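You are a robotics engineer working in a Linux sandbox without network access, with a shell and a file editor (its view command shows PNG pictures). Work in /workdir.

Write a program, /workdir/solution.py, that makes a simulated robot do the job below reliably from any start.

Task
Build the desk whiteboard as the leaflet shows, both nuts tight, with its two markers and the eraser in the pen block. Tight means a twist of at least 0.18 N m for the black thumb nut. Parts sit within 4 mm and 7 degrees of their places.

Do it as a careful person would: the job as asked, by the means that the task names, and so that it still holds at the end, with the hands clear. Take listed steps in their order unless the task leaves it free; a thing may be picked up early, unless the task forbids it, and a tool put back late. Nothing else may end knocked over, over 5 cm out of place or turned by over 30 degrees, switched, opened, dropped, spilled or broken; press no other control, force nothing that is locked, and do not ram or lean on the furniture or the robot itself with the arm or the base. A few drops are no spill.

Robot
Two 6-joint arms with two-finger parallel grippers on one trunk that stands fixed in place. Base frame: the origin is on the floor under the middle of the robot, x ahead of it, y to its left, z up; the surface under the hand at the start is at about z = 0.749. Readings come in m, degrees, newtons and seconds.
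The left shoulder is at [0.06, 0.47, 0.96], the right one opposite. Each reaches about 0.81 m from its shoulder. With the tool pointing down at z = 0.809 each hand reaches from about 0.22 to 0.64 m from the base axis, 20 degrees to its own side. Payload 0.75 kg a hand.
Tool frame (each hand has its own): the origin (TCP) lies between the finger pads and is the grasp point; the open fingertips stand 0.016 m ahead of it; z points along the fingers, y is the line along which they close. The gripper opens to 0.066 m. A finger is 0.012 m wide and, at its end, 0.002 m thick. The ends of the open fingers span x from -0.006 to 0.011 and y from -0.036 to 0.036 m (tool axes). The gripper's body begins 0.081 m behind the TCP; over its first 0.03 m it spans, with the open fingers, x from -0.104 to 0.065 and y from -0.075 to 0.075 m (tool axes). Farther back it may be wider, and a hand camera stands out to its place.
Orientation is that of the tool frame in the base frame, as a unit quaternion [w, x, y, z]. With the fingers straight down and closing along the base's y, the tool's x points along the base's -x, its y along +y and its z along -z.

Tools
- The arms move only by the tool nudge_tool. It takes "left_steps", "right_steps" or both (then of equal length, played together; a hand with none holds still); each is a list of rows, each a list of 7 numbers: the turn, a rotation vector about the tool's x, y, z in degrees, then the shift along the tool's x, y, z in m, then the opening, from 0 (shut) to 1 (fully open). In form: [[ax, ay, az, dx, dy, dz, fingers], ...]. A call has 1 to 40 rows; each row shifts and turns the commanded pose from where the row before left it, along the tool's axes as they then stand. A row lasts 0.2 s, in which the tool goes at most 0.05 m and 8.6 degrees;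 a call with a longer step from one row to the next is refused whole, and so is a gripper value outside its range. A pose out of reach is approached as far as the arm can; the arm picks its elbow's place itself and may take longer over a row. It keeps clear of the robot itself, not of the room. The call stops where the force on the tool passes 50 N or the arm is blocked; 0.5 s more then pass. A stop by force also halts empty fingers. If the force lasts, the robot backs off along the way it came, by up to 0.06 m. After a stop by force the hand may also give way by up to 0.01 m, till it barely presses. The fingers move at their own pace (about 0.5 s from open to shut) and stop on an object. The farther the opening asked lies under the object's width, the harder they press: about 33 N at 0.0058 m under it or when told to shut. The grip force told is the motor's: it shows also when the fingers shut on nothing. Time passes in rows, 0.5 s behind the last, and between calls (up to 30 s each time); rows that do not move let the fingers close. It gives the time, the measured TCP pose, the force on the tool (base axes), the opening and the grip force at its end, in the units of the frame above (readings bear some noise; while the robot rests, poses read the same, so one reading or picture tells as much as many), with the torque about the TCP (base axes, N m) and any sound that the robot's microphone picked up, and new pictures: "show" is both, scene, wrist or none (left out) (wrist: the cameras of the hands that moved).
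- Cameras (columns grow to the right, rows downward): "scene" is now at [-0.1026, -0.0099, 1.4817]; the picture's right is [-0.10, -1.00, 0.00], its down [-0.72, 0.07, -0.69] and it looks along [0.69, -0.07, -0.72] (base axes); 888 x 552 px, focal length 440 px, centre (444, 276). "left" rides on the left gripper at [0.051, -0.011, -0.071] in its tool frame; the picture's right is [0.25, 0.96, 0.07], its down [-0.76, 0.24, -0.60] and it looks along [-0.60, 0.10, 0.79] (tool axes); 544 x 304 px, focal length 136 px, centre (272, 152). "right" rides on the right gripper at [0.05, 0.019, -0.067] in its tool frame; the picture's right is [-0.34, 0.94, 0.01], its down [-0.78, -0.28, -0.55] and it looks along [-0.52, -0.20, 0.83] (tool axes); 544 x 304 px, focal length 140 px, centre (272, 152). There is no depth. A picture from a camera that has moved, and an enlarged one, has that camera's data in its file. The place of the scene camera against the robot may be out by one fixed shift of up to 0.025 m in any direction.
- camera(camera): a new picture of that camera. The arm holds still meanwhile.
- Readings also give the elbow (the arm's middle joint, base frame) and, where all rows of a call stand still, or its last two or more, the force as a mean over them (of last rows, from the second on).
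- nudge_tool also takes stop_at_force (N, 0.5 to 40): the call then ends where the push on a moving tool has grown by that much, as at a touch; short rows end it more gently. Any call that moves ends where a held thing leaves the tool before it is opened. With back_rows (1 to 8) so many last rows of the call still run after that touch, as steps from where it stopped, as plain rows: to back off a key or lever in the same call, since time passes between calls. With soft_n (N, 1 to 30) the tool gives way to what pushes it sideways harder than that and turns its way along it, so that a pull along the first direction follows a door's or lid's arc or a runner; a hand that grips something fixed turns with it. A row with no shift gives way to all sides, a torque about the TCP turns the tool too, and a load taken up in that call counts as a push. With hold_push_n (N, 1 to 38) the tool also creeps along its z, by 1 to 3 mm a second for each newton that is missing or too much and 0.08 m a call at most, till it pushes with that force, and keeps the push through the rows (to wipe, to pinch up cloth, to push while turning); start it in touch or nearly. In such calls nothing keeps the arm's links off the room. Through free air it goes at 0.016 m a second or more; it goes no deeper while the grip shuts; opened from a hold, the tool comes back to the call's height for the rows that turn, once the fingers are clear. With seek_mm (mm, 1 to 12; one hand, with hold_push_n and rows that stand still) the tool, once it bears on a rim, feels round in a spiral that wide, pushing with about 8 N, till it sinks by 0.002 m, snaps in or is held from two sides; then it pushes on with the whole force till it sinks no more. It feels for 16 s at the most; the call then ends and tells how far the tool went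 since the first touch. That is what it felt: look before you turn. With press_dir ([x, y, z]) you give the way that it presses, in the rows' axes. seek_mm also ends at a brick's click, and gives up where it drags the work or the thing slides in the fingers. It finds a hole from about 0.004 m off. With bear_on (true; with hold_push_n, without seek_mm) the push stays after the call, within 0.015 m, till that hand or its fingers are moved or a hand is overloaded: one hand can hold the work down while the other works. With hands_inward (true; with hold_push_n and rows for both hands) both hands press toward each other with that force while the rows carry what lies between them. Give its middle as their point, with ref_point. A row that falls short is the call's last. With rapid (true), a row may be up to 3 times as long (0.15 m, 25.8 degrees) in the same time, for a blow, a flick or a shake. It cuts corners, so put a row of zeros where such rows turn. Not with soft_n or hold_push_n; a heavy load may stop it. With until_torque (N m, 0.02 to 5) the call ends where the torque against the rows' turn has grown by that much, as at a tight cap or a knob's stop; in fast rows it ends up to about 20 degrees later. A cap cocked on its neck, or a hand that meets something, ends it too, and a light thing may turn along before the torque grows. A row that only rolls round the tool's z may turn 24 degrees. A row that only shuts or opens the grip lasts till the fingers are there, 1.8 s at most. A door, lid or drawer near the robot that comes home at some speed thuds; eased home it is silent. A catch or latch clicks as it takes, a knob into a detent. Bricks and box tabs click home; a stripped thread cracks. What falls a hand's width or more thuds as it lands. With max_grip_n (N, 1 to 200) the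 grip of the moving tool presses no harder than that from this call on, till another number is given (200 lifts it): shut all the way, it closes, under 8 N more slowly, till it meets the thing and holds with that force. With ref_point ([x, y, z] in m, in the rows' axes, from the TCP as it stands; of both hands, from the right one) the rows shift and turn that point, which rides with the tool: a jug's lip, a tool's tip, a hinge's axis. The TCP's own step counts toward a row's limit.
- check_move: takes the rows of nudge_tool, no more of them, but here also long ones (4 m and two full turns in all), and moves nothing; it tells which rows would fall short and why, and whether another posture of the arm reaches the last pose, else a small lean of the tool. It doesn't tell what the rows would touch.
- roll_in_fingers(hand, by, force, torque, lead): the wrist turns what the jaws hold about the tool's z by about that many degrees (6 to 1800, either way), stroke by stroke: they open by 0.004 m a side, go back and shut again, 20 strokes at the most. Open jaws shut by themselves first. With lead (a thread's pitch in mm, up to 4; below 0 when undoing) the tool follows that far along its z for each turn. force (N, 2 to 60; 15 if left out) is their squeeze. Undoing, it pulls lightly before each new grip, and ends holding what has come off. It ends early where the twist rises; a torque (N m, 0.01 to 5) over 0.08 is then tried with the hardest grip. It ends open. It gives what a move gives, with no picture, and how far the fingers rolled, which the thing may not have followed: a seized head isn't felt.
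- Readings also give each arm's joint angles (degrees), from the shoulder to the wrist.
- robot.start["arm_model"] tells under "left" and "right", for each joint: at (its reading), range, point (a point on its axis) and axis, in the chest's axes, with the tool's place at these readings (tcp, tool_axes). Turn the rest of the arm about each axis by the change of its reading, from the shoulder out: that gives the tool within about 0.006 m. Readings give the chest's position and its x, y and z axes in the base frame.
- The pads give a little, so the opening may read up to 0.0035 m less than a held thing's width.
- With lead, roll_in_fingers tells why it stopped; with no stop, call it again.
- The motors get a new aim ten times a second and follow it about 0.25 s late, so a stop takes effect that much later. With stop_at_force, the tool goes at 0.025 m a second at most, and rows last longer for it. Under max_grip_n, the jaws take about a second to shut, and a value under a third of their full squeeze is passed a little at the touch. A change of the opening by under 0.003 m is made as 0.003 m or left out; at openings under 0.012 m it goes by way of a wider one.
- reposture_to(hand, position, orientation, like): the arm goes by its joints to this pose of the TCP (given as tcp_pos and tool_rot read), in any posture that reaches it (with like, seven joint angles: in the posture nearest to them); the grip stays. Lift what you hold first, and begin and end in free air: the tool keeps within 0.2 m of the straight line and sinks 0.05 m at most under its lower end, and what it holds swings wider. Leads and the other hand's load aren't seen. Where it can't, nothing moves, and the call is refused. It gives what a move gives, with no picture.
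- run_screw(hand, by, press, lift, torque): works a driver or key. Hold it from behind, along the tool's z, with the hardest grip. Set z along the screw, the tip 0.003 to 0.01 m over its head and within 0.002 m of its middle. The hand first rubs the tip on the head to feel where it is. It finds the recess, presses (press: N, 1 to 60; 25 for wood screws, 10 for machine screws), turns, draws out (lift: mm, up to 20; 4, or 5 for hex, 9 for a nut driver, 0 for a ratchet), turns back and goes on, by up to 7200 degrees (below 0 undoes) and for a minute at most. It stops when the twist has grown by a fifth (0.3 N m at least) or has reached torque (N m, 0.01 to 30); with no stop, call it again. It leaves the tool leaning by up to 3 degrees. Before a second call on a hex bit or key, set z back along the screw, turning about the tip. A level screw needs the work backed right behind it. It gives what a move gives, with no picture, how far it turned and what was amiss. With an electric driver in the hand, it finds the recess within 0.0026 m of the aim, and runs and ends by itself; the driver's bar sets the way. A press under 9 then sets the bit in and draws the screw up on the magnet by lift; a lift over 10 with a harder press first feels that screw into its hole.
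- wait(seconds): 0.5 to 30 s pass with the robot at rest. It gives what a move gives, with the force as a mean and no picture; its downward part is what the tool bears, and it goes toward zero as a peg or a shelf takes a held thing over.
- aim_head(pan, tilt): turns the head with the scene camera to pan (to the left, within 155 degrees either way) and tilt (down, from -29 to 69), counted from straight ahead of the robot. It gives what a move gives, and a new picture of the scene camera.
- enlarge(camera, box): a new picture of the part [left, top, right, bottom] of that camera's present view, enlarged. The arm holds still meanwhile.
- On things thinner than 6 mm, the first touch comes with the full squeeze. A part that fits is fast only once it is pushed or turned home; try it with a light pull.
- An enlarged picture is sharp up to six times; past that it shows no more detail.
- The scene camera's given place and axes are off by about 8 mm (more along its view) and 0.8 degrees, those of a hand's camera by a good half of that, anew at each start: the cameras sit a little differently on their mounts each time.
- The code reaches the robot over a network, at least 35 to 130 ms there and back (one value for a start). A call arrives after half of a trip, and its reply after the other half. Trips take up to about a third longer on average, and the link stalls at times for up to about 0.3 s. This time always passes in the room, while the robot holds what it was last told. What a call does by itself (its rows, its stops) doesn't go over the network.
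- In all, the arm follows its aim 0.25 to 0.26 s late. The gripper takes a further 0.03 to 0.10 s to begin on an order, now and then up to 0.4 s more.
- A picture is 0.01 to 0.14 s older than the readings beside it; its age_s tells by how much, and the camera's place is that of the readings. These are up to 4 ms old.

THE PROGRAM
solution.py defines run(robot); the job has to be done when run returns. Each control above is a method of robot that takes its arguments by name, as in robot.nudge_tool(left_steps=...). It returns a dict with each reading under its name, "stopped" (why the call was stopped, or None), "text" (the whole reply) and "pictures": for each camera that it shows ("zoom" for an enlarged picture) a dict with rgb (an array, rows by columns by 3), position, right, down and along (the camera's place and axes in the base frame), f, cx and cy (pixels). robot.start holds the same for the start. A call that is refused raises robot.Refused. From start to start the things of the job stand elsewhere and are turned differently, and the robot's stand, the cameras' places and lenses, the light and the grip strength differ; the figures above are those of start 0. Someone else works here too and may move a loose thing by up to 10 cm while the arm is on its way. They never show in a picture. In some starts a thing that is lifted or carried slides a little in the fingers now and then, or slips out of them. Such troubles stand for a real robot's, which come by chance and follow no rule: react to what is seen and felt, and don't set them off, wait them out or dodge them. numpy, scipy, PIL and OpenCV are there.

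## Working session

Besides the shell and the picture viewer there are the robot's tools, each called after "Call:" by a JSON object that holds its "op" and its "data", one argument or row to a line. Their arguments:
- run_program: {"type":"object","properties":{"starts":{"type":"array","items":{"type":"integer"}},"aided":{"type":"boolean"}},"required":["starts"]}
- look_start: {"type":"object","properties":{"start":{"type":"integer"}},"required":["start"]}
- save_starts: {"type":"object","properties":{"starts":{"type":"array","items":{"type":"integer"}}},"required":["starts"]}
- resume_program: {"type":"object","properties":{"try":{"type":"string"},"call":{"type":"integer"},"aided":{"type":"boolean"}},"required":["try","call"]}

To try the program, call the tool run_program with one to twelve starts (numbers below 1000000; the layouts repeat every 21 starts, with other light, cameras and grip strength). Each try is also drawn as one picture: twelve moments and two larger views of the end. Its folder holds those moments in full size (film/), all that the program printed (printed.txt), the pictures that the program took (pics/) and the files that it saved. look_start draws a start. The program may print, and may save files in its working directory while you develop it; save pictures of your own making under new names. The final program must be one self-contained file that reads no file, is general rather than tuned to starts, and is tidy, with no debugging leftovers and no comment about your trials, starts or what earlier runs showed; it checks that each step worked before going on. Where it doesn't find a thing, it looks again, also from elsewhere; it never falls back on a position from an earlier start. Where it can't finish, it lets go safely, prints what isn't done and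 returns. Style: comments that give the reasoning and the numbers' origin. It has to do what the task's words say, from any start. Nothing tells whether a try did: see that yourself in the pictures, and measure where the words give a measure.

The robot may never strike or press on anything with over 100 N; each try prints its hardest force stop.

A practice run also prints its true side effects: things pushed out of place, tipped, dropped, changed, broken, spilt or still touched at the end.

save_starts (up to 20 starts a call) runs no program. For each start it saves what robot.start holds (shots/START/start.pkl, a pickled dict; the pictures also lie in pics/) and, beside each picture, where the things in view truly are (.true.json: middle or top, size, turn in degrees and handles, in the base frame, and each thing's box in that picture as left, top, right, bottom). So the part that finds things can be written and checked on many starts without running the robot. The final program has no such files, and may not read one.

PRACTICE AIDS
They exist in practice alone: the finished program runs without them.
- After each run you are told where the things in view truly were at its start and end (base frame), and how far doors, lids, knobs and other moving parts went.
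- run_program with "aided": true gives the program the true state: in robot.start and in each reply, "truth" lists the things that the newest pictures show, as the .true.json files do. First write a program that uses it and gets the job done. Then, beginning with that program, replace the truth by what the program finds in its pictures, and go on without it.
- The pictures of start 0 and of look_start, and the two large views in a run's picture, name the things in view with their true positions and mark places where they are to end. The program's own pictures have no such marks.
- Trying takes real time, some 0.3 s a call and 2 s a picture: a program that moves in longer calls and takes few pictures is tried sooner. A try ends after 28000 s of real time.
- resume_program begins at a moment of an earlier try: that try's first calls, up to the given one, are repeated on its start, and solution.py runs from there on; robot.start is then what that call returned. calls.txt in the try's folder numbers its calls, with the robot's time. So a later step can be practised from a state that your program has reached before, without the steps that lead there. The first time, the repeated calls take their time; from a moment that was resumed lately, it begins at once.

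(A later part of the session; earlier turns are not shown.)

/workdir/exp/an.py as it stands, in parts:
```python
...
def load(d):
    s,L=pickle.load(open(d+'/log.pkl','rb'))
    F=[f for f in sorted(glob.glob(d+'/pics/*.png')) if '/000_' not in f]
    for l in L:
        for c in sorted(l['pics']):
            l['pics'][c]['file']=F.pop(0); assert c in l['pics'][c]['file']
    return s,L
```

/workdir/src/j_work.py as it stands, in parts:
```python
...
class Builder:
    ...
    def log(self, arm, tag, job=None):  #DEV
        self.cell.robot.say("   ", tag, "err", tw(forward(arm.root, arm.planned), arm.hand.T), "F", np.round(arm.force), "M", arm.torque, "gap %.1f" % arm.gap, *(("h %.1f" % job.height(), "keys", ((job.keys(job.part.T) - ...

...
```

```bash
cd /workdir; sed -n 331,600p src/j_work.py
```

```text
            down = twists[-1] > 0.1 or turns > job.THREAD / PITCH + 3
            steps = min(4, len(swing) - 1) if down else len(swing) - 1
            if steps not in idle:
                idle[steps] = stroke(steps, wide)       # open fingers show how much of the torque is the joints' friction
            squeeze = squeeze * (1.25 if twists[-1] < FIRM else 1) if down else LIGHT
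            twists.append(stroke(steps, 0.0) - idle[steps])
            turn = steps * SWING_STEP / 360
            turns, height = turns + turn, max(height - PITCH * turn, -job.THREAD)
            nut.T = job.seat(height)
            # The gripper gives out at about 33 N, so past 60 there have been three strokes with all its force.
            if min(twists[-2:]) > FIRM or squeeze > 60:
                break
        arm.follow(arm.line(arm.way_out))
        cell.park(arm)
        if sorted(twists[-4:])[-2] < TIGHT or not self.sits(job, -job.THREAD):
            raise Setback("the nut does not come tight")

    def bring(self, plan):
        cell, part = self.cell, plan.part
        if not self.holder(part):
            self.take(plan)
        for _ in range(7):
            arm = self.holder(part)
            cost, q, end = plan.rate_building(arm, plan.grips.turns @ inverse(part.local), arm.gap)
            k = np.argmin(cost + 0.3 * np.abs(q - arm.planned).max(1))
            cell.robot.say("  build", arm.name, "%.1f" % cost[k], "end", end[k], np.rint(q[k] / DEG))  #DEV
            if not cost[k] < plan.building[arm.twin].min() + 9:
                onward = plan.onward(arm, inverse(part.local), arm.gap, True)
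                if onward[0] < cost[k] + 3:
                    self.hand_over(plan, arm, *onward[1:])
                    continue
                if cost[k] == np.inf:
                    break
            part.local = part.local @ inverse(plan.grips.turns[k])
            cell.park(arm.twin)
            cell.go(arm, q[k])
            cell.robot.tag = "hover"  #DEV
            before = corners(part) - arm.hand.T[:3, 3]
            self.aim_at_seat(plan.job, arm, 1.5, 2.5)
            # If it has slid on the way, the hand may no longer have room to put it in.
            slid = np.abs(corners(part) - arm.hand.T[:3, 3] - before).max() > 4
            cost, _, ends = plan.rate_building(arm, inverse(part.local)[None], arm.gap)
            if not slid or cost[0] < np.inf:
                return self.insert(plan, arm, ends[0] if slid else end[k])
        raise Setback(f"the {part.name} can't be put in as it is held")

    def free_spots(self, part, area, R):
        """A few poses (board's frame, nominal sizes) at which the part rests in that area with room about it."""
        cell, (x0, x1, y0, y1, z) = self.cell, area
        xyz = RANDOM.uniform((x0, y0, z), (x1, y1, z), (1500, 3)) - EZ * (part.shape.corners @ R[2]).min() / cell.scale
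        places = poses(xyz, about(2, RANDOM.uniform(-math.pi, math.pi, len(xyz))) @ R)
        T = cell.board.T @ poses(cell.scale * xyz, places[:, :3, :3])
        middles, axes, halves = cell.obstacles(without=[part])
        higher = middles[:, 2] + (np.abs(axes[:, 2]) * halves).sum(1) > cell.spot(0, 0, z + 1)[2]
        room = clearance(placed(T, part.shape.hulls), (middles[higher], axes[higher], halves[higher]), 40)
        # Both arms reach best straight ahead of the robot, at about 0.4 m.
        dislike = np.where(room > 8, 4000 / np.maximum(room, 1) + np.linalg.norm(T[:, :2, 3] - (400, 0), axis=1), np.inf)
        for _ in range(6):
            k = np.argmin(dislike)
            if dislike[k] < np.inf:
                yield places[k]
            dislike += 100 * (np.linalg.norm(xyz - xyz[k], axis=1) < 50)

    def set_aside(self, part, later=None):
        """Set a part down on a free spot, if possible one from which the plan later is easy."""
        cell, arm, before = self.cell, self.holder(part), part.local
        best = np.inf, None, None
        for area, R, rest, dislike in NUT_SETTINGS if part.recipe is nut_shape else SETTINGS:
            for place in self.free_spots(part, area, R):
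                if best[0] < 16:
                    break
                plan = Plan(cell, RestJob(cell, part, [cell.board], place))
                cost = plan.outlook(arm)
                cell.robot.say("    spot", place[:3, 3], "%.1f" % cost)  #DEV
                T = up(plan.job.seat(0) @ pose(R=R.T @ rest), (part.shape.corners @ R[2]).min() - (part.shape.corners @ rest[2]).min())
                if later and cost < np.inf:
                    part.T = T
                    cost, part.local = cost + min(later.outlook(), 50), before
                best = min(best, (cost + dislike, plan, T), key=lambda option: option[0])
        cost, plan, T = best
        cell.robot.say("  aside", part.name, "%.1f" % cost, plan and plan.job.place[:3, 2:].T.ravel())  #DEV
        if plan:
            self.bring(plan)
            part.T, part.sways = T, True
        return bool(plan)

    def shove(self, plan):
        """Push a lying part with the shut fingertips, if that promises a better grip on it."""
        cell, part, before, options = self.cell, plan.part, plan.part.T, []
        hull, R, run_up = core(part), leaning_down(60, 1500)[:, None], RANDOM.uniform(12, 30, (1500, 1))
        middle, half = apply(before, hull[:3]), before[:3, hull[3:].argmax()] * hull[3:].max()
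        ahead = np.array([0, 0, 20, 10]) - run_up * (0.7, 1, 0, 0)
        for end, side in itertools.product((1, 0, -1), SIDES):
            push = side * unit(np.cross(EZ, half))
            touch = middle + 0.8 * end * half - push * (np.abs(push @ before[:3, :3]) @ hull[3:])
            way = poses(touch + ahead[..., None] * push + np.outer((45, 4, 4, 45), EZ) - R @ PAD, R.repeat(4, 1))
            clear = clearance(hand_boxes(way[:, 1], 0), boxes_of([part])) > 3
            # A rod that is pushed near one end turns about a point a little past its middle.
            move = turned_about(np.eye(4), middle - 0.4 * end * half, rz(side * end * 28 / (1.2 * norm(half))))
            part.T = after = (move if end else pose(25 * push)) @ before
            # The desk ends about where the robot's deck begins.
            later, part.T = plan.outlook() if corners(part)[:, 0].min() > 215 else np.inf, before
            # Where one push is not enough, it has to lead towards the open stretch before the foot.
            astray = push @ unit(middle - cell.spot(-140, 0, 0))
            later = (min(later, 50) if astray < -0.3 else later) + 3 * astray
            later += 30 * (clearance(placed(up(after, 2), part.shape.hulls), plan.fixed)[0] < -1)
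            for arm in cell.arms:
                cost, q = rate(arm, way, 0, plan.fixed)
                cost = np.where(clear, 0.3 * cost + later, np.inf)
                options.append((cost.min(), arm, q[cost.argmin()], way[cost.argmin()], after))
        cost, arm, q, way, after = min(options, key=lambda option: option[0])
        if not cost < plan.outlook():
            return False
        cell.robot.say("  shove", [round(o[0], 1) for o in options], way[2, :3, 3] - way[1, :3, 3], way[0, :3, 2])  #DEV
        cell.park(arm.twin)
        cell.go(arm, q)
        cell.survey({}, [(arm.camera, None)])
        globals().get("WIDTH", {})[arm.name] = 0  #DEV
        arm.grip(3)
        for T in way[1:]:
            arm.follow(arm.line(T, 5))
            self.log(arm, "shoving")  #DEV
        part.T, part.sways = after, True
        cell.park(arm)
        return True

    def fetch(self, name):
        """The plan for a step, with the loose part that is the easiest to have for it."""
        cell = self.cell
        kind, Kind, mates, place = STEPS[name]
        mates = [self.done[mate].part for mate in mates] or [cell.foot]
        parts = [p for p in cell.parts if p.name == kind and p.parent is cell.board]
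        if self.job:
            parts = [self.job.part]
        if not any(p.found for p in parts):
            seek(cell, parts[0], 10)
        plans = [Plan(cell, Kind(cell, p, mates, place)) for p in parts if p.found]
        if not plans:
            raise Setback(f"the {kind} is not to be found")
        plan = min(plans, key=Plan.outlook) if len(plans) > 1 else plans[0]
        inspect(cell, plan.part)
        return plan

    def build_in(self, plan):
        self.job, job, part = plan.job, plan.job, plan.part
        if job.sideways() < 4:
            # An earlier try has left it on its way in, or in its place after all.
            if job.height() < 3:
                return part.attach(job.bearer())
            job.lift += max(job.depth - job.height(), 0)
        # A nut is too small for two hands at once: it changes hands by way of the board. Other parts do so in need.
        most = 14 if part.recipe is nut_shape else 40
        for _ in range(3):
            extent = np.ptp(corners(part), axis=0)
            awkward = extent[2] < extent.max() / 2 and all(taking.cost > 11 for taking in plan.takings())
            if not (awkward and self.shove(plan) or plan.first_grip()[0] > most and self.set_aside(part, plan)):
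                break
            inspect(self.cell, part)
            most += 8
        return self.bring(plan)

    def settled(self, job):
        """Whether the part is in its place. If it isn't, it counts among the loose ones again."""
        job.part.found = job.part.sways = True
        job.part.attach(job.bearer())
        if not self.sits(job):
            job.part.attach(self.cell.board)
        return job.part.parent is not self.cell.board

    def step(self, name):
        """One try at a step of the leaflet, from where the last try has left it."""
        cell, job = self.cell, self.job
        for arm in cell.arms:
            cell.park(arm)
        if job and not job.part.found and job.sideways() < 25:
            self.settled(job)       # lost on its way in, it may have fallen into its place
        look_again(cell)
        if job is None or job.part.parent is cell.board:
            self.build_in(self.fetch(name))
        elif self.holder(job.part):
            self.bring(Plan(cell, job))
        job = self.job
        if not self.settled(job):
            raise Setback(f"the {job.part.name} is not in its place")
        if isinstance(job, NutJob):
            self.tighten(job)
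        job.part.sways = not isinstance(job, BlockJob)
        self.done[name], self.job = job, None

    def barred(self, part):
        """Whether the finished frame would hide the part, or leave no way to take it up."""
        cell, (x, y, _) = self.cell, apply(inverse(self.cell.foot.T), part.middle)
        if x < FRAME_X or abs(y) < 175:
            return x > FRAME_X
        plan = Plan(cell, RestJob(cell, part, [cell.board], np.eye(4)))
        gone = [part] + [p for p in cell.parts if p.name in ("post", "rail", "cork", "panel")]
        frame = placed(cell.foot.T, cell.scale * spans((FRAME_X - 13, FRAME_X + 13, -136, 136, 0, POST_TOP + 40)))
        plan.fixed = joined([cell.obstacles(without=gone), frame])
        return not plan.takings()

    def clear_the_back(self):
        """Fetch what lies behind the foot, while the way to it is still open."""
        for part in self.cell.parts:
            if self.holder(part):
                self.set_aside(part)
            elif part.found and self.barred(part):
                inspect(self.cell, part)
                self.set_aside(part)

    def lose_load(self, arm):
        if arm.load.parent is arm.hand:
            arm.load.attach(self.cell.board)
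            arm.load.found = False
        arm.load = None

    def withdraw(self, arm):
        """Take the hand along its way out, if it has one; tells whether it came free."""
        way_out, arm.way_out = arm.way_out, None
        try:
            if way_out is not None:
                arm.follow(arm.line(way_out))
            if arm.lag() < 10:
                return True
        except Stopped:
            pass
        arm.relax()
        return False

    def recover(self):
        """After a setback: get the hands into free air. A hand keeps its part, unless that is stuck fast."""
        cell = self.cell
        cell.read_arms()
        for arm in cell.arms:
            if arm.load and (arm.gap < EMPTY or arm.load.parent is not arm.hand):
                self.lose_load(arm)
        for arm in sorted(cell.arms, key=lambda arm: bool(arm.load)):
            if arm.lost_track or arm.lag() > 10:
                arm.relax()
            if arm.load and (self.withdraw(arm) or clearance(boxes_of([arm.load]), boxes_of(cell.resting()))[0] > 0):
                arm.grip(0)
                continue
            if arm.load:
                self.lose_load(arm)
                arm.way_out = back(arm.hand.T)
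            if arm.gap > arm.opening + 0.5:
                arm.grip(arm.gap + SNUG)
            self.withdraw(arm)
            cell.park(arm)

    def persist(self, action, tries=7):
        troubles = (Setback, self.cell.robot.Refused)
        for n in range(tries):
            try:
                if n:
                    self.recover()
                # What has failed twice in the same grip is set down and taken anew.
                for arm in self.cell.arms:
                    if n in (2, 4) and arm.load:
                        self.set_aside(arm.load)
                return action()
            except troubles as trouble:
                print("Setback:", trouble)
                self.cell.robot.say("SETBACK", trouble, " < ".join("%s:%d" % (f.name, f.lineno) for f in traceback.extract_tb(trouble.__traceback__)[::-1]))  #DEV
                if n == tries - 1:
                    raise
```

```bash
cd /workdir; cat src/h_plan.py
```

```text
# ----------------------------------------------------------------------------
# Choosing grips. The frame stands at the edge of the arms' reach, so the hands
# have to lean, and a part can often not be built in with the grip (or the arm)
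# that takes it up. It then changes hands in the air.
# ----------------------------------------------------------------------------
HOVER = 30.0          # a part is brought this high over where it goes in, and measured there
HANDS_APART = 14.0
SWING_STEP = 8        # degrees that a row turns a nut by
ROOMY, SNUG = 15.0, 9.0       # how much wider than a part the fingers are to take it, and to let it go
# Tool axes for closing along a part's x, y or z, before it is leant about that line.
CLOSING = {"x": rz(90 * DEG) @ ry(math.pi), "y": ry(math.pi), "z": rx(90 * DEG) @ ry(90 * DEG)}
# How the open fingers may come round a part: extra opening; lean, tilt and yaw (degrees) against the square grip; cost.
# Where room or reach is short they lean by half a step, or come askew, and the part turns between them as they shut.
APPROACHES = [(ROOMY, 0, 0, 0, 0), (SNUG, 0, 0, 0, 1)] + [
    (SNUG, side * lean, side * tilt, side * yaw, cost) for lean, tilt, yaw, cost
    in ((0, 12, 0, 2), (7.5, 0, 0, 2), (7.5, 12, 0, 3), (0, 24, 0, 5), (0, 0, 33, 6), (7.5, 0, 33, 7)) for side in SIDES]
# A way to take a part up. The fingers shut at grip and then hold it at square, both in its frame; they come down
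# at run_up (base frame) from there. Building is the cost of building the part in with that grip.
Taking = collections.namedtuple("Taking", "cost arm posture grip square width span opening building run_up lift")


class Grips:
    """The ways to hold a part: tool poses in its frame (turns x grips), with widths and costs."""

    def __init__(self, part):
        scale, rows = part.shape.scale, []
        for closing, width, point, cost in GRIP_POINTS[part.recipe]:
            # The cork's thin edges are taken deep, or a small slide would lose them. A shallow grip is for flat things.
            depths = ((4 * (width == CORK), 0), (-3, 3))
            for lean, roll, (depth, dislike) in itertools.product(range(0, 360, 15), (0, math.pi), depths):
                T = pose(scale * np.array(point), CLOSING[closing] @ ry(lean * DEG) @ rz(roll)) @ pose(depth * EZ - PAD)
                rows.append((T, scale * width, cost + dislike, depth >= 0))
        T, self.width, self.cost, self.deep = (np.array(column) for column in zip(*rows))
        self.turns = np.array([turned_about(np.eye(4), part.shape.middle * EZ, R) for R in TURNS[part.recipe]])
        self.T = self.turns[:, None] @ T


def along_y(closing, width, z, ys, reach, cost=0.0):
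    """Grip points along a part; one that is reach off the middle costs 1, as the weight then twists it."""
    return [(closing, width, (0, y, z), cost + (y / reach) ** 2) for y in ys]


GRIP_POINTS = {
    post_shape: [(c, 18, (0, 0, z), ((z - 110) / 60) ** 2) for c in "xy" for z in (45, 80, 110, 140, 175)],
    rail_shape: [p for c in "xz" for p in along_y(c, RAIL, RAIL / 2, (0, 20, 40, 65), 40)],
    cork_shape: along_y("x", 6, CORK - 11, (0, 25, 50, 75, 105), 50) + along_y("z", CORK, CORK / 2, (0, 20, 40, 60), 35),
    panel_shape: along_y("x", 6, PANEL - 11, (0, 25, 50, 75), 35),
    bar_shape: along_y("x", 20, BAR / 2, (0, 15, 45, 70), 35) + along_y("z", BAR, BAR / 2, (0, 15, 45), 35, 1),
    sign_shape: (along_y("x", 12, 25, (0, 18, 34), 30) + along_y("x", 12, 29, (34,), 30, 1)
                 + along_y("z", 26, 23, (0, 12), 30, 0.5)),
    nut_shape: [("y", 26, (0, 0, 10.5), 0)],
    block_shape: (along_y("x", 36, 18, (0, 30, -30, 55, -55, 75, -75, 90, -90), 50)
                  + along_y("z", BLOCK, BLOCK / 2, (0, 36, 73), 50, 1)),      # between its holes
    marker_shape: [("y", 13.3, (0, 0, z), abs(z - 75) / 30) for z in (50, 78, 98)],
    eraser_shape: (along_y("x", 26, 22, (0, 18), 20) + along_y("y", 60, 22, (0,), 20, 2.5)
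                   + along_y("z", 32, 16, (0, 18), 20, 0.5)),
}
# The turns that leave a part as good as it was.
ONE_WAY, TWO_WAYS = [np.eye(3)], [np.eye(3), rz(math.pi)]
FOUR_WAYS, ROUND = TWO_WAYS + [rx(math.pi), ry(math.pi)], [rz(k * 15 * DEG) for k in range(24)]
TURNS = {post_shape: ONE_WAY, rail_shape: FOUR_WAYS, cork_shape: FOUR_WAYS, panel_shape: FOUR_WAYS,
         bar_shape: TWO_WAYS, sign_shape: TWO_WAYS, nut_shape: ROUND, block_shape: ONE_WAY,
         marker_shape: ROUND, eraser_shape: TWO_WAYS}


def rate(arm, ways, gaps, fixed, flips=SIDES, least=1.5):
    """Cost (inf: no good) and first posture of each way, which is a few tool poses along one movement."""
    shape, ways = ways.shape[:-3], ways.reshape((-1,) + ways.shape[-3:])
    gaps = np.broadcast_to(gaps, shape).ravel()
    best, first = np.full(len(ways), np.inf), np.zeros((len(ways), 6))
    for flip in flips:
        q = backward(arm.base, ways, flip)
        spare, room = ease(q).min(1), np.full(len(q), least + 12.0)
        swing = np.abs(np.diff(q, axis=1)).max((1, 2))
        left = np.flatnonzero((spare > 2) & (swing < 50 * DEG))
        for k in range(q.shape[1])[::-1]:
            boxes = arm_boxes(arm.base, q[left, k], gaps[left])
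            extra = 0 if k else 4        # free travel ends at the first pose, some millimetres off
            room[left] = np.minimum(room[left], clearance(boxes, fixed, least + 12 + extra) - extra)
            left = left[room[left] > least]
        left = left[np.minimum(own_room(q[left, 0]), own_room(q[left, -1])) > 3]
        # The straighter the elbow, the more the joints' friction tells: under 30 degrees, by up to 8 mm.
        stretch = np.interp(q[left, :, 2].min(1) / DEG, (20, 30, 38), (14, 2.7, 0))
        cost = stretch + 12 / spare[left] + 5 / (room[left] - least + 1) + swing[left] + 0.3 * (flip < 0)
        better = cost < best[left]
        best[left[better]], first[left[better]] = cost[better], q[left[better], 0]
    return best.reshape(shape), first.reshape(shape + (6,))


def best_swing(cell, nut, width):
    """The arm and the tool poses (nut's frame) of the clockwise stroke that gets on fastest, and its stand-off."""
    fixed, options = cell.obstacles(without=[nut]), []
    turns = poses(np.zeros(3), about(2, -np.arange(0, 360, SWING_STEP) * DEG))
    for arm, lean, flip in itertools.product(cell.arms, range(-90, 91, 15), SIDES):
        # Leaning fingers take hold higher up, or their lower corners would sweep the bar.
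        T = turns @ pose((10.5 + 3.3 * math.sin(abs(lean) * DEG)) * EZ, CLOSING["y"] @ ry(lean * DEG)) @ pose(-PAD)
        cost, q = rate(arm, nut.T @ np.stack([back(T), T], 1), width, fixed, (flip,))
        at = backward(arm.base, nut.T @ T, flip)
        work, cost = effort(np.roll(at, -1, 0) - at), np.maximum(cost, np.roll(cost, -1))
        work = np.where((cost < 12) & (work < 90), work + 6 * cost, np.inf)
        # Shutting the fingers and coming to rest take as long as 150 mm of effort. A stroke has three steps or more.
        pace = ((150 + np.cumsum([np.roll(work, -k) for k in range(17)], 0)) / np.arange(1, 18)[:, None])[2:]
        steps, k = best_of(pace)
        if pace[steps, k] < np.inf:
            options.append((pace[steps, k] + (lean / 20) ** 2, arm, np.roll(T, -k, 0)[:steps + 4], q[k]))
    if not options:
        raise Setback("no hand can turn the nut")
    return min(options, key=lambda option: option[0])[1:]


class Plan:
    """What each grip on a part is worth to each arm, for taking it up and for building it in."""

    def __init__(self, cell, job):
        self.cell, self.job, self.part = cell, job, job.part
        self.grips = grips = Grips(job.part)
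        self.fixed = cell.obstacles(without=[job.part])
        self.own = placed(np.eye(4), job.part.shape.hulls)
        self.cost = np.where(clearance(hand_boxes(grips.T[0], grips.width + ROOMY), self.own) > 5, grips.cost, np.inf)
        # What a change of hands is expected to cost. On a nut there is no room for two hands at once.
        self.passing = np.inf if job.part.recipe is nut_shape else 8
        self.building = {arm: self.cost + self.rate_building(arm, grips.T, grips.width)[0].min(0) for arm in cell.arms}

    def stand_off(self, T, width):
        """Where the hand waits before these grips: far enough back for the errors of free travel."""
        by = np.full(T.shape[:-2] + (1,), 42.0)
        for _ in range(4):
            by += 15 * (clearance(hand_boxes(back(T, by), width + ROOMY), self.own) < 12).reshape(by.shape)
        return back(T, by)

    def rate_building(self, arm, T, width):
        """Cost, first posture and the best of the job's ways to end (height over the seat, pitch)."""
        job, shape = self.job, T.shape[:-2]
        best, first, end = np.full(shape, np.inf), np.zeros(shape + (6,)), np.zeros(shape + (2,))
        away = inverse(T[0]) @ self.stand_off(T[0], width)
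        for low, pitch, dislike in job.endings():
            way = [job.guide(h, low, pitch) @ T for h in np.linspace(job.depth + HOVER, low, 3 + int(job.depth / 50))]
            way = np.stack(way[:-1] + [way[-1] @ away, back(way[-1], 20), way[-1]], -3)
            cost, q = rate(arm, way, np.minimum(width + SNUG, OPEN), self.fixed)
            better = cost + dislike < best
            best[better], first[better], end[better] = cost[better] + dislike, q[better], (low, pitch)
        good = best < np.inf
        if good.any():
            best[good] += self.blindness(arm, T[good], first[good])
        return best, first, end

    def blindness(self, arm, T, q):
        """The cost of not seeing the keys go in.

        The arm may hide them from the scene camera. For the hand's camera they may lie behind the part, or out of view."""
        job, eye, boxes = self.job, self.cell.eye.T[:3, 3], arm_boxes(arm.base, q, 20)
        hidden = np.array([clearance(boxes, sight_lines(eye, key[None], 1), 1) < -3
                           for key in job.keys(job.seat(job.depth + 20))]).T
        keys, cameras = job.keys(np.eye(4)), T @ arm.mount
        shown = np.array([arm.camera.lens.shows(apply(arm.camera.T @ view, keys), 15) for view in inverse(cameras)])
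        behind = np.interp(unit(cameras[:, None, :3, 3] - keys)[..., 2], (0.88, 0.96), (0, 1))
        return (np.where(shown, 1.5, 6) * hidden + 1.5 * behind).mean(1)

    def takings(self):
        """The ways to take the part up, the cheapest first."""
        grips, found = self.grips, self.scoopings()
        away = inverse(grips.T[0]) @ self.stand_off(grips.T[0], grips.width)
        for roomy, lean, tilt, yaw, dislike in APPROACHES:
            if found and min(taking.cost for taking in found) < dislike + 3:
                break
            square = self.part.T @ grips.T @ turned_about(np.eye(4), PAD, ry(lean * DEG))
            pads, T = (square @ pose(PAD))[..., :3, 3], square @ turned_about(np.eye(4), PAD, rx(tilt * DEG))
            T = poses(pads - pads @ rz(-yaw * DEG), np.broadcast_to(rz(yaw * DEG), T[..., :3, :3].shape)) @ T
            cosine = np.minimum((T[..., :3, 1] * square[..., :3, 1]).sum(-1), 1)
            span = (grips.width + 14 * np.sqrt(1 - cosine ** 2)) / cosine      # a fingertip is 14 mm wide
            way, opening = np.stack([T @ away, up(T, self.job.lift), back(T, 15), T], -3), np.minimum(span + roomy, OPEN)
            extra = self.cost + np.where(span < OPEN - 5, dislike, np.inf) + self.tried(T)
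            T, square = inverse(self.part.T) @ (T, square)
            for arm in self.cell.arms:
                cost, q = rate(arm, way, opening, self.fixed)
                cost += extra
                found += [Taking(cost[k], arm, q[k], T[k], square[k], grips.width[k[1]], span[k], opening[k],
                                 self.building[arm][k[1]], np.zeros(3), self.job.lift)
                          for k in zip(cost.argmin(0), itertools.count()) if cost[k] < np.inf]
        return sorted(found, key=lambda taking: taking.cost)

    def tried(self, T):
        """The cost of tool poses at which the fingers have failed before."""
        return sum(4 * (np.abs((T - failed) * [50, 50, 50, 1]).max((-1, -2)) < 20) for failed in self.part.bad_grips)

    def scoopings(self):
        """The ways to take up a fallen panel, which is too wide for the fingers.

        One finger slides under an edge that has air beneath it; the panel tips up square to them as they rise."""
        part, rows, opening = self.part, [], 50.0
        if not afloat(part, part.T):
            return []
        top, half = np.sign(part.T[2, 0]) * EX, part.shape.high - part.shape.middle
        for inward, aside, roll, tilt, under in itertools.product(
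                (EY, -EY, EZ, -EZ), (0, 0.3, -0.3, 0.6, -0.6), (0, math.pi), np.arange(25, 60, 8) * DEG, (12, 8, 5, 3)):
            along, reach = np.cross(top, inward), under / math.tan(tilt) + 3
            edge = pose(part.shape.middle + half * (aside * along - inward), np.column_stack([along, top, inward]))
            grip = edge @ pose((0, -half[0] - under, reach), rx(tilt)) @ pose((0, opening / 2, -TIPS), rz(roll))
            square = edge @ pose((under / math.sin(tilt) + 5 - TIPS) * EZ, rz(roll))
            # The farther the fingers are from the middle, the more the weight twists the panel in them.
            dislike = 20 / under + (tilt / 0.6) ** 2 + (norm(edge[:3, 3] - part.shape.middle) / 55) ** 2
            rows.append((grip, square, part.T[:3, :3] @ inward * -(reach + 10), 2 * half @ np.abs(inward), dislike))
        grip, square, run_up, across, dislike = (np.array(column) for column in zip(*rows))
        T, found = part.T @ grip, []
        lift = self.job.lift + across * np.maximum(-T[:, 2, 2], 0)
        # The lower finger may touch the ground, and its tip is 2 mm thinner than its box.
        way = up(np.stack([back(shifted(T, run_up)), up(T, lift[:, None]), shifted(T, run_up), T], 1), 3.5)
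        for arm in self.cell.arms:
            cost, q = rate(arm, way, opening, self.fixed)
            cost += dislike + self.tried(T)
            found += [Taking(cost[k], arm, q[k], grip[k], square[k], 2 * half[0], opening - ROOMY, opening, np.inf, run_up[k], lift[k])
                      for k in np.argsort(cost)[:12] if cost[k] < np.inf]
        return found

    def outlook(self, holder=None):
        """What the whole job will roughly cost, or the rest of it from the grip of that arm."""
        changed = min(cost.min() for cost in self.building.values()) + self.passing
        if holder:
            return min(changed, self.rate_building(holder, self.grips.turns @ inverse(self.part.local), holder.gap)[0].min())
        return min((taking.cost + min(taking.building, changed) for taking in self.takings()), default=np.inf)

    def meeting(self, giver, held, width, worth):
        """The best hand-over from these grips: (cost, which of them, taker's grip, width, both postures)."""
        taker = giver.twin
        good = np.flatnonzero(self.grips.deep & (worth < worth.min() + 5))
        turn, grip = (k.ravel() for k in np.meshgrid(range(len(self.grips.turns)), good))
        T, widths = self.grips.T[turn, grip], self.grips.width[grip]
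        leaving = joined([hand_boxes(back(held, by), width + ROOMY) for by in (0, 25, 50)])
        apart = np.minimum(*(clearance(hand_boxes(back(T, by), widths + ROOMY), leaving, 40) for by in (0, 35)))
        order = np.argsort(np.where(apart > HANDS_APART, worth[grip] + 40 / np.maximum(apart, 1), np.inf))
        for k in order[:min(6, (apart > HANDS_APART).sum())]:
            found = self.meeting_place(giver, taker, (held, T[k]), (width + ROOMY, widths[k] + ROOMY))
            if found:
                return 4 + worth[grip[k]] + 40 / apart[k] + 0.3 * found[0], T[k], widths[k], found[1:]
        return np.inf, None, None, None

    def meeting_place(self, giver, taker, grips, gaps, count=1200):
        # High over the desk, between the arms, in any attitude.
        R = Rotation.random(count, RANDOM).as_matrix()
        middle = RANDOM.uniform((360, -80, 1030), (470, 80, 1150), (count, 3))
        H = poses(middle - R @ (grips[0] + grips[1])[:3, 3] / 2, R)
        # A long part is measured best when it lies across the scene camera's view.
        along = H[:, :3, np.argmax(self.part.shape.high - self.part.shape.low)]
        cost, postures = 4 * (along * unit(middle - self.cell.eye.T[:3, 3])).sum(1) ** 2, []
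        for arm, G, gap in zip((giver, taker), grips, gaps):
            way = [H @ G, H @ self.stand_off(G, gap - ROOMY)]
            own, q = rate(arm, np.stack(way if arm is giver else way[::-1], -3), gap, self.fixed, least=25)
            # Turning the forearm over takes time, and a hand that points up hides nothing but strains nothing either.
            cost, postures = cost + own + 0.3 * np.abs(q[:, 3]) + 0.1 * np.abs(q[:, 5]), postures + [q]
            keep = np.isfinite(cost)
            H, cost, postures = H[keep], cost[keep], [q[keep] for q in postures]
        for k in np.argsort(cost)[:8]:
            a, b = (arm_boxes(arm.base, q[k], gap) for arm, q, gap in zip((giver, taker), postures, gaps))
            if clearance(a, b)[0] > HANDS_APART and clearance(placed(H[k], self.part.shape.hulls), self.fixed)[0] > 25:
                return cost[k], postures[0][k], postures[1][k]
        return None

    def onward(self, arm, held, width, patient):
        """A hand-over that leads on from a grip; if patient, also by way of a grip that is then handed back."""
        found = self.meeting(arm, held, width, self.building[arm.twin])
        worth = self.cost + RANDOM.uniform(0, 2, len(self.cost))
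        for _ in range(12 if patient and found[0] == np.inf else 0):
            cost, *between = self.meeting(arm, held, width, worth)
            if cost < np.inf:
                cost += self.onward(arm.twin, *between[:2], False)[0]
            if cost < found[0]:
                found = (cost, *between)
            worth = self.cost + RANDOM.uniform(0, 4, len(self.cost))
        return found

    def first_grip(self):
        """The least cost of getting the part to its place, and the taking that leads there."""
        takings = self.takings()
        options = [(np.inf, None)] + [(taking.cost + taking.building, taking) for taking in takings]
        direct = min(option[0] for option in options)  #DEV
        for patient in (False, True) if self.passing < np.inf else ():
            least = 6.5 + min(b.min() for b in self.building.values()) + 7 * patient
            # Thinking takes time too, so the farther down the list, the more a taking has to promise.
            for n, taking in enumerate(takings[:4 if patient else 200]):
                if taking.cost + least + n / 15 < min(option[0] for option in options):
                    options.append((taking.cost + self.onward(taking.arm, taking.square, taking.width, patient)[0], taking))
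        cost, taking = min(options, key=lambda option: option[0])
        if takings and not taking:
            self.passing += 20
        self.cell.robot.say("  plan", self.part.name, "direct %.1f take %.1f" % (direct, takings[0].cost if takings else np.inf), "build", np.array([b.min() for b in self.building.values()]), "best %.1f" % cost, *((taking.arm.name, apply(taking.grip, PAD), "z", taking.grip[:3, 2], "y", taking.grip[:3, 1], "span %.0f" % taking.span) if taking else ()))  #DEV
        return cost, taking
```

```bash
cd /workdir; cat src/i_jobs.py; cat exp/mock.py
```

```text
def upright(post):
    """Stand a post upright, as it does by itself in its socket; gives the doubt of that, 2 mm at its top."""
    post.local = pose(post.local[:3, 3], rz(heading(post.local)))
    return spread(0.2, [0.6, 0.6, 1])


class Job:
    """How one part is built in. Sizes are nominal; seat(h) is the part's pose h mm over its place."""

    DEPTH = 0.0        # how far it goes in
    THREAD = 0.0       # and how much farther it is screwed down
    SLIDES = (0,)      # how far it may slide by itself, where no hand fits any more
    GENTLE = 20.0      # a slide that is this long costs 1 in the choice of the grip
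    PITCHES = (0,)     # by how many degrees the hand may tip up about the part, once its mates guide it
    LIFT = 30.0        # how far it is raised straight when it is taken up
    LEAD_IN = (1.0, 1.0)     # how near, along the foot's x and y, its keys have to come
    WIGGLE = (1, 1, 0)       # how it may be shaken along the foot's axes when it hangs
    PRESS = 8.0        # the command goes this far past the seat; the arm gives about 0.7 N for each mm
    KEYS = [(0, 0, 0)]       # the spots of the part that meet their mates first

    def __init__(self, cell, part, mates, place):
        self.cell, self.part, self.mates, self.place = cell, part, mates, place
        self.depth, self.lift = cell.scale * self.DEPTH, self.LIFT

    def seat(self, height):
        return self.mates[0].T @ pose(self.cell.scale * self.place[:3, 3] + height * EZ, self.place[:3, :3])

    def endings(self):
        return [(low, pitch * DEG, (low / self.GENTLE) ** 2 + pitch / 25) for low in self.SLIDES for pitch in self.PITCHES]

    def guide(self, height, low, pitch):
        """The frame that the grip follows on the way in. The hand tips up over the last 60 mm."""
        return self.seat(height) @ pose(R=ry(pitch * np.clip(1 - (height - low) / 60, 0, 1)))

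    def entry(self, end, side):
        """The way down to a height on which the part meets its mates: pairs of height and side step."""
        return [(height, np.eye(4)) for height in np.linspace(self.depth + 3, end, 7)]

    def bearer(self):
        return self.mates[0]

    def keys(self, T):
        return apply(T, self.cell.scale * np.array(self.KEYS, float))

    def height(self):
        """How high the part's highest key is over its seat."""
        return (self.keys(self.part.T) - self.keys(self.seat(0)))[:, 2].max()

    def apparent_height(self):
        """The same from the scene camera alone. It judges depth badly, so each key is taken to be over its seat."""
        seats = self.keys(self.seat(0))
        miss, sight = self.keys(self.part.T) - seats, seats - self.cell.eye.T[:3, 3]
        return (miss[:, 2] - sight[:, 2] * (miss * sight)[:, :2].sum(1) / (sight * sight)[:, :2].sum(1)).max()

    def sideways(self, step=np.eye(4)):
        """How far its keys are off their way in, as a share of what the lead-ins take."""
        miss = (self.keys(self.part.T) - self.keys(self.seat(self.height()) @ step)) @ self.cell.foot.T[:3, :2]
        return np.linalg.norm(miss / self.LEAD_IN, axis=1).max()

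    def loose_mates(self):
        """The parts that take this one, with how far they may be off their places."""
        return {m: upright(m) if m.recipe is post_shape else spread([1 + m.sways] * 2 + [0.3], 0.3)
                for m in self.mates if m in self.cell.parts}


class RestJob(Job):
    """A part is set down on the framing board, to be taken up again."""

    PRESS, LEAD_IN, SLIDES, GENTLE = 2.5, (4.0, 4.0), (0, 4, 8), 2.5


class PostJob(Job):
    DEPTH, LIFT = SOCKET_TOP - PLATE, 45.0


class SlatJob(Job):
    """Rails, cork and panel run down the grooves of both posts."""

    # Let go more than 30 mm up, a slat see-saws on the lower finger till its ends leave the grooves.
    SLIDES, PITCHES, KEYS = (0, 8, 16, 24), (0, 15, 25, 35), [(0, side * SPAN / 2, 0) for side in SIDES]
    WIGGLE = (1, 0.2, 0)       # lengthwise an end would jump its groove, which is 6 deep
    STEPS_ASIDE = (-1.6, 2.2)  # lengthwise there is 0.8 mm of play and no lead-in, so each end aims at mid-groove

    def __init__(self, cell, part, mates, place):
        super().__init__(cell, part, mates, place)
        self.depth = cell.scale * (self.DEPTH or POST_TOP - place[2, 3])

    def seat(self, height):
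        z = self.cell.scale * (self.place[2, 3] - PLATE) + height
        left, right = (apply(post.T, z * EZ) for post in self.mates)
        across = left - right
        return pose((left + right) / 2, rz(math.atan2(-across[0], across[1])))

    def bearer(self):
        return self.cell.foot

    def splay(self):
        """How much farther apart the posts are at their tops than at their feet."""
        left, right = (apply(post.T, self.cell.scale * POST_BODY * EZ) for post in self.mates)
        return norm(left - right) - 2 * self.cell.scale * POST_Y

    def entry(self, end, side):
        # The end on one side goes in first. It then takes its post along as far as the other end needs.
        first, second = self.STEPS_ASIDE + np.array(SIDES) * self.splay() / 2
        stations = np.array([(10, first, 3.2), (-2.5, first, 3.2), (-2.5, first, 3.2), (-2.5, second, 3.2),
                             (end - self.depth, second, 2), (end - self.depth, 0, 0)])
        rows = np.array([np.interp(range(17), (0, 4, 6, 9, 13, 16), column) for column in stations.T]).T
        return [(self.depth + z, pose(side * y * EY, rx(-side * roll * DEG))) for z, y, roll in rows]


class PanelJob(SlatJob):
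    SLIDES, PITCHES = range(0, 57, 8), (0,)


class BarJob(SlatJob):
    DEPTH, SLIDES, PITCHES, KEYS = POST_LENGTH - POST_BODY, (0, 14), (0,), [(0, side * STUD_Y, 0) for side in SIDES]
    WIGGLE, STEPS_ASIDE = Job.WIGGLE, (0, 0)

    def entry(self, end, side):
        # Each hole has 1.5 mm of play, so both ends go on at once if the studs are the right way apart.
        return super().entry(end, side) if abs(self.splay()) > 2 else Job.entry(self, end, side)


class SignJob(Job):
    DEPTH, SLIDES, GENTLE, KEYS = PEG, (0, 3), 1.5, [(0, side * 30, 0) for side in SIDES]


class NutJob(Job):
    """A nut slides half way down its stud; there the thread begins."""

    THREAD = 5.0
    DEPTH, PRESS = POST_LENGTH - POST_BODY - BAR - THREAD, 3.0

    def loose_mates(self):
        # The stud itself is small and shiny, but the bar goes where it goes.
        post, bar = self.mates
        play = upright(post)
        holes = apply(bar.T, self.cell.scale * np.array([(0, side * STUD_Y, BAR) for side in SIDES]))
        bar.T = shifted(bar.T, min(self.seat(-self.THREAD)[:3, 3] - holes, key=norm))
        bar.attach(post)
        return {post: play, bar: doubt_about(bar, self.seat(0), spread(0.4, [0.5, 0.5, 1]))}


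class BlockJob(Job):
    DEPTH, KEYS = PIN_TOP - PLATE, [(0, side * PIN_Y, 0) for side in SIDES]


class MarkerJob(Job):
    DEPTH, LIFT = 24.0, 42.0


class EraserJob(Job):
    DEPTH, KEYS = 12.0, [(0, side * 29, 0) for side in SIDES]


# The leaflet, step by step: the part, how it goes in, the steps whose parts take it (none: the foot), its place on them.
STEPS = {
    "left post": ("post", PostJob, [], pose((FRAME_X, POST_Y, PLATE))),
    "right post": ("post", PostJob, [], pose((FRAME_X, -POST_Y, PLATE), rz(math.pi))),
    "lower rail": ("rail", SlatJob, ["left post", "right post"], pose(SOCKET_TOP * EZ)),
    "cork": ("cork", SlatJob, ["left post", "right post"], pose((SOCKET_TOP + RAIL) * EZ)),
    "upper rail": ("rail", SlatJob, ["left post", "right post"], pose((SOCKET_TOP + RAIL + CORK) * EZ)),
    "panel": ("panel", PanelJob, ["left post", "right post"], pose((SOCKET_TOP + 2 * RAIL + CORK) * EZ)),
    "bar": ("bar", BarJob, ["left post", "right post"], pose(POST_TOP * EZ)),
    "sign": ("sign", SignJob, ["bar"], pose((BAR - PEG) * EZ)),
    "left nut": ("nut", NutJob, ["left post", "bar"], pose((0, STUD_Y - POST_Y, POST_BODY + BAR + NutJob.THREAD))),
    "right nut": ("nut", NutJob, ["right post", "bar"], pose((0, STUD_Y - POST_Y, POST_BODY + BAR + NutJob.THREAD))),
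    "block": ("block", BlockJob, [], pose((PIN_X, 0, PLATE))),
    "eraser": ("eraser", EraserJob, ["block"], pose((0, POCKET_Y, BLOCK - EraserJob.DEPTH))),
    "blue marker": ("blue marker", MarkerJob, ["block"], pose((0, HOLE_YS[0], BLOCK - MarkerJob.DEPTH))),
    "red marker": ("red marker", MarkerJob, ["block"], pose((0, HOLE_YS[1], BLOCK - MarkerJob.DEPTH))),
}
# kinematic stand-in: python3 exp/mock.py START  (runs solution.py with blind fits)
import sys,os,pickle,glob
N=int(sys.argv[1]);n=N%100;os.makedirs('/tmp/mock%d'%N,exist_ok=True);os.chdir('/tmp/mock%d'%N)
exec(compile(open('/workdir/solution.py').read(),'/workdir/solution.py','exec'))
MOCK=True
S=pickle.load(open('/workdir/shots/%d/start.pkl'%n,'rb'))
s0,L0=pickle.load(open('/workdir/data/col/%d/log.pkl'%(42+n%21),'rb'));TR=[]
for r in [s0]+[l['r'] for l in L0]:
    for t in r.get('truth',[]):
        if 'size' in t and not any(t['name']==u['name'] and t['centre']==u['centre'] for u in TR): TR.append(t)
if N>=100:
    import copy;TR=copy.deepcopy(TR);G=np.random.default_rng(N);f=copy.deepcopy([t for t in TR if 'foot' in t['name']][0])
    while 1:
        x,y,a=G.uniform((.435,-.165,-7),(.58,.135,7));da=a-f['yaw']-90
        C=[np.r_[x,y,0]+rz(da*DEG)@(np.array(t['centre'])-[*f['centre'][:2],0]) for t in TR]
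        if all(.225<c[0]<.7 for c,t in zip(C,TR) if t['name'] in KIND): break
    for t,c in zip(TR,C): t['centre']=c.tolist();t['yaw']+=da
    open('pose','w').write('%.0f,%.0f,%.0f'%(x*1e3,y*1e3,a))
S['truth']=TR
class Mock:
    class Refused(Exception): pass
    def __init__(s):
        s.start=S;s.A={k:Arm(s,k) for k in ('left','right')};s.q={k:a.aim for k,a in s.A.items()};s.g={k:.066 for k in s.A};s.t=0;s.r=dict(s.q)
    def rep(s,**k):
        r=dict(stopped=None,text='',t=s.t,truth=TR,pictures={});r.update(k)
        for h,a in s.A.items():
            T=forward(a.nominal,s.r[h]);x,y,z,w=Rotation.from_matrix(T[:3,:3]).as_quat()
            r.update({h+'_tcp_pos':T[:3,3]/1e3,h+'_tool_rot':[w,x,y,z],h+'_joint angles':a.to_readings(s.r[h]),h+'_finger_gap':s.g[h],h+'_ft_force':[0,0,0],h+'_ft_torque':[0,0,0]})
        return r
    def to(s,h,q): s.q[h]=q;g=burden(q);m=q+SAG*g;B=STICK+RUB*abs(g);s.r[h]=np.clip(s.r[h],m-B,m+B)
    def nudge_tool(s,**k):
        for h,a in s.A.items():
            for r in k.get(h+'_steps',[]):
                assert norm(r[:3])<8.6 and norm(r[3:6])<.05 and 0<=r[6]<=1,r
                s.to(h,backward(a.nominal,forward(a.nominal,s.q[h])@pose(np.array(r[3:6])*1e3,rotation(np.array(r[:3])*DEG)),np.sign(s.q[h][4])));s.t+=.2
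                s.g[h]=max(r[6]*.066,WIDTH.get(h,0)/1e3)
        s.t+=.6;return s.rep()
    def reposture_to(s,hand,position,orientation,like): s.to(hand,s.A[hand].from_readings(like));s.t+=1.5;return s.rep()
    def aim_head(s,**k): return s.rep(pictures=S['pictures'])
    def wait(s,seconds): s.t+=seconds;return s.rep()
    def camera(s,camera): return dict(text='',pictures={camera:S['pictures'][camera]})
    def enlarge(s,camera,box):
        p=dict(S['pictures'][camera]);z=p['rgb'].shape[1]/(box[2]-box[0]);p.update(f=p['f']*z,cx=(p['cx']-box[0])*z,cy=(p['cy']-box[1])*z);return dict(text='',pictures={'zoom':p})
WIDTH={}
def _search(self,reach): self.offsets=np.zeros((len(self.uv),5));self.trust=np.full((len(self.uv),5),.75)
Probes.search=_search;colour_share=lambda *a:1
Logged.fitlog=lambda s,tag,fit,pics,text='':s.say('  fit',tag,fit and fit.support(),text)
Logged.checkpoint=lambda *a:None
if os.path.exists('/workdir/exp/mockx.py'): exec(open('/workdir/exp/mockx.py').read())
run(Mock())
```

```bash
cd /workdir; python3 - <<'E'
import pickle
s0,L0=pickle.load(open('data/col/62/log.pkl','rb'))
print(len(L0))
seen={}
for i,r in enumerate([s0]+[l['r'] for l in L0]):
    for t in r.get('truth',[]):
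        if 'size' in t:
            k=(t['name'],tuple(t['centre']))
            if k not in seen: seen[k]=i
for k,i in seen.items(): print(i,k)
E
```

```text
278
0 ('grooved post', (0.599, 0.397, 0.869))
0 ('grooved post', (0.521, 0.393, 0.869))
0 ('cross rail', (0.515, 0.315, 0.778))
0 ('cork strip', (0.515, -0.225, 0.779))
0 ('cross rail', (0.506, 0.284, 0.778))
0 ('white panel', (0.531, -0.28, 0.813))
0 ('top bar', (0.499, 0.232, 0.777))
0 ('yellow sign', (0.344, -0.072, 0.763))
0 ('pen block', (0.4, 0.076, 0.775))
0 ('slim blue marker', (0.378, 0.387, 0.82))
0 ('slim red marker', (0.442, 0.39, 0.82))
0 ('green eraser', (0.451, -0.065, 0.777))
0 ('black thumb nut', (0.539, -0.34, 0.76))
0 ('black thumb nut', (0.425, -0.177, 0.769))
0 ('framing board', (0.517, 0.049, 0.771))
0 ('memo board foot', (0.575, 0.052, 0.782))
90 ('marker cap', (0.96, -0.277, 0.872))
111 ('cork strip', (0.515, -0.225, 0.808))
115 ('cork strip', (0.436, -0.412, 1.682))
116 ('cork strip', (0.166, -0.459, 1.784))
117 ('cork strip', (0.263, -0.478, 0.055))
118 ('cork strip', (0.244, -0.388, 0.005))
143 ('white panel', (0.532, -0.279, 0.813))
144 ('white panel', (0.53, -0.28, 0.839))
148 ('white panel', (0.523, -0.211, 0.906))
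149 ('white panel', (0.526, -0.266, 0.778))
175 ('white panel', (0.526, -0.267, 0.778))
176 ('white panel', (0.53, -0.286, 0.78))
176 ('black thumb nut', (0.539, -0.341, 0.76))
177 ('white panel', (0.524, -0.272, 0.856))
177 ('black thumb nut', (0.547, -0.403, 0.76))
184 ('white panel', (0.502, -0.276, 0.916))
185 ('white panel', (0.532, -0.322, 0.77))
193 ('highlighter', (0.627, -0.683, 0.695))
207 ('white panel', (0.535, -0.335, 0.778))
208 ('white panel', (0.531, -0.327, 0.865))
209 ('white panel', (0.531, -0.327, 0.866))
210 ('white panel', (0.531, -0.327, 0.867))
219 ('white panel', (0.451, -0.175, 0.947))
220 ('white panel', (0.379, -0.094, 1.047))
233 ('white panel', (0.379, -0.094, 1.046))
241 ('white panel', (0.38, -0.094, 1.046))
242 ('white panel', (0.524, -0.141, 0.895))
243 ('white panel', (0.499, -0.199, 0.913))
244 ('white panel', (0.524, -0.156, 0.776))
244 ('green eraser', (0.447, -0.045, 0.777))
244 ('black thumb nut', (0.425, -0.179, 0.769))
267 ('white panel', (0.527, -0.152, 0.787))
267 ('memo board foot', (0.576, 0.052, 0.782))
268 ('white panel', (0.522, -0.156, 0.866))
276 ('white panel', (0.509, -0.261, 0.902))
277 ('white panel', (0.494, -0.206, 0.778))
277 ('black thumb nut', (0.425, -0.174, 0.769))
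```

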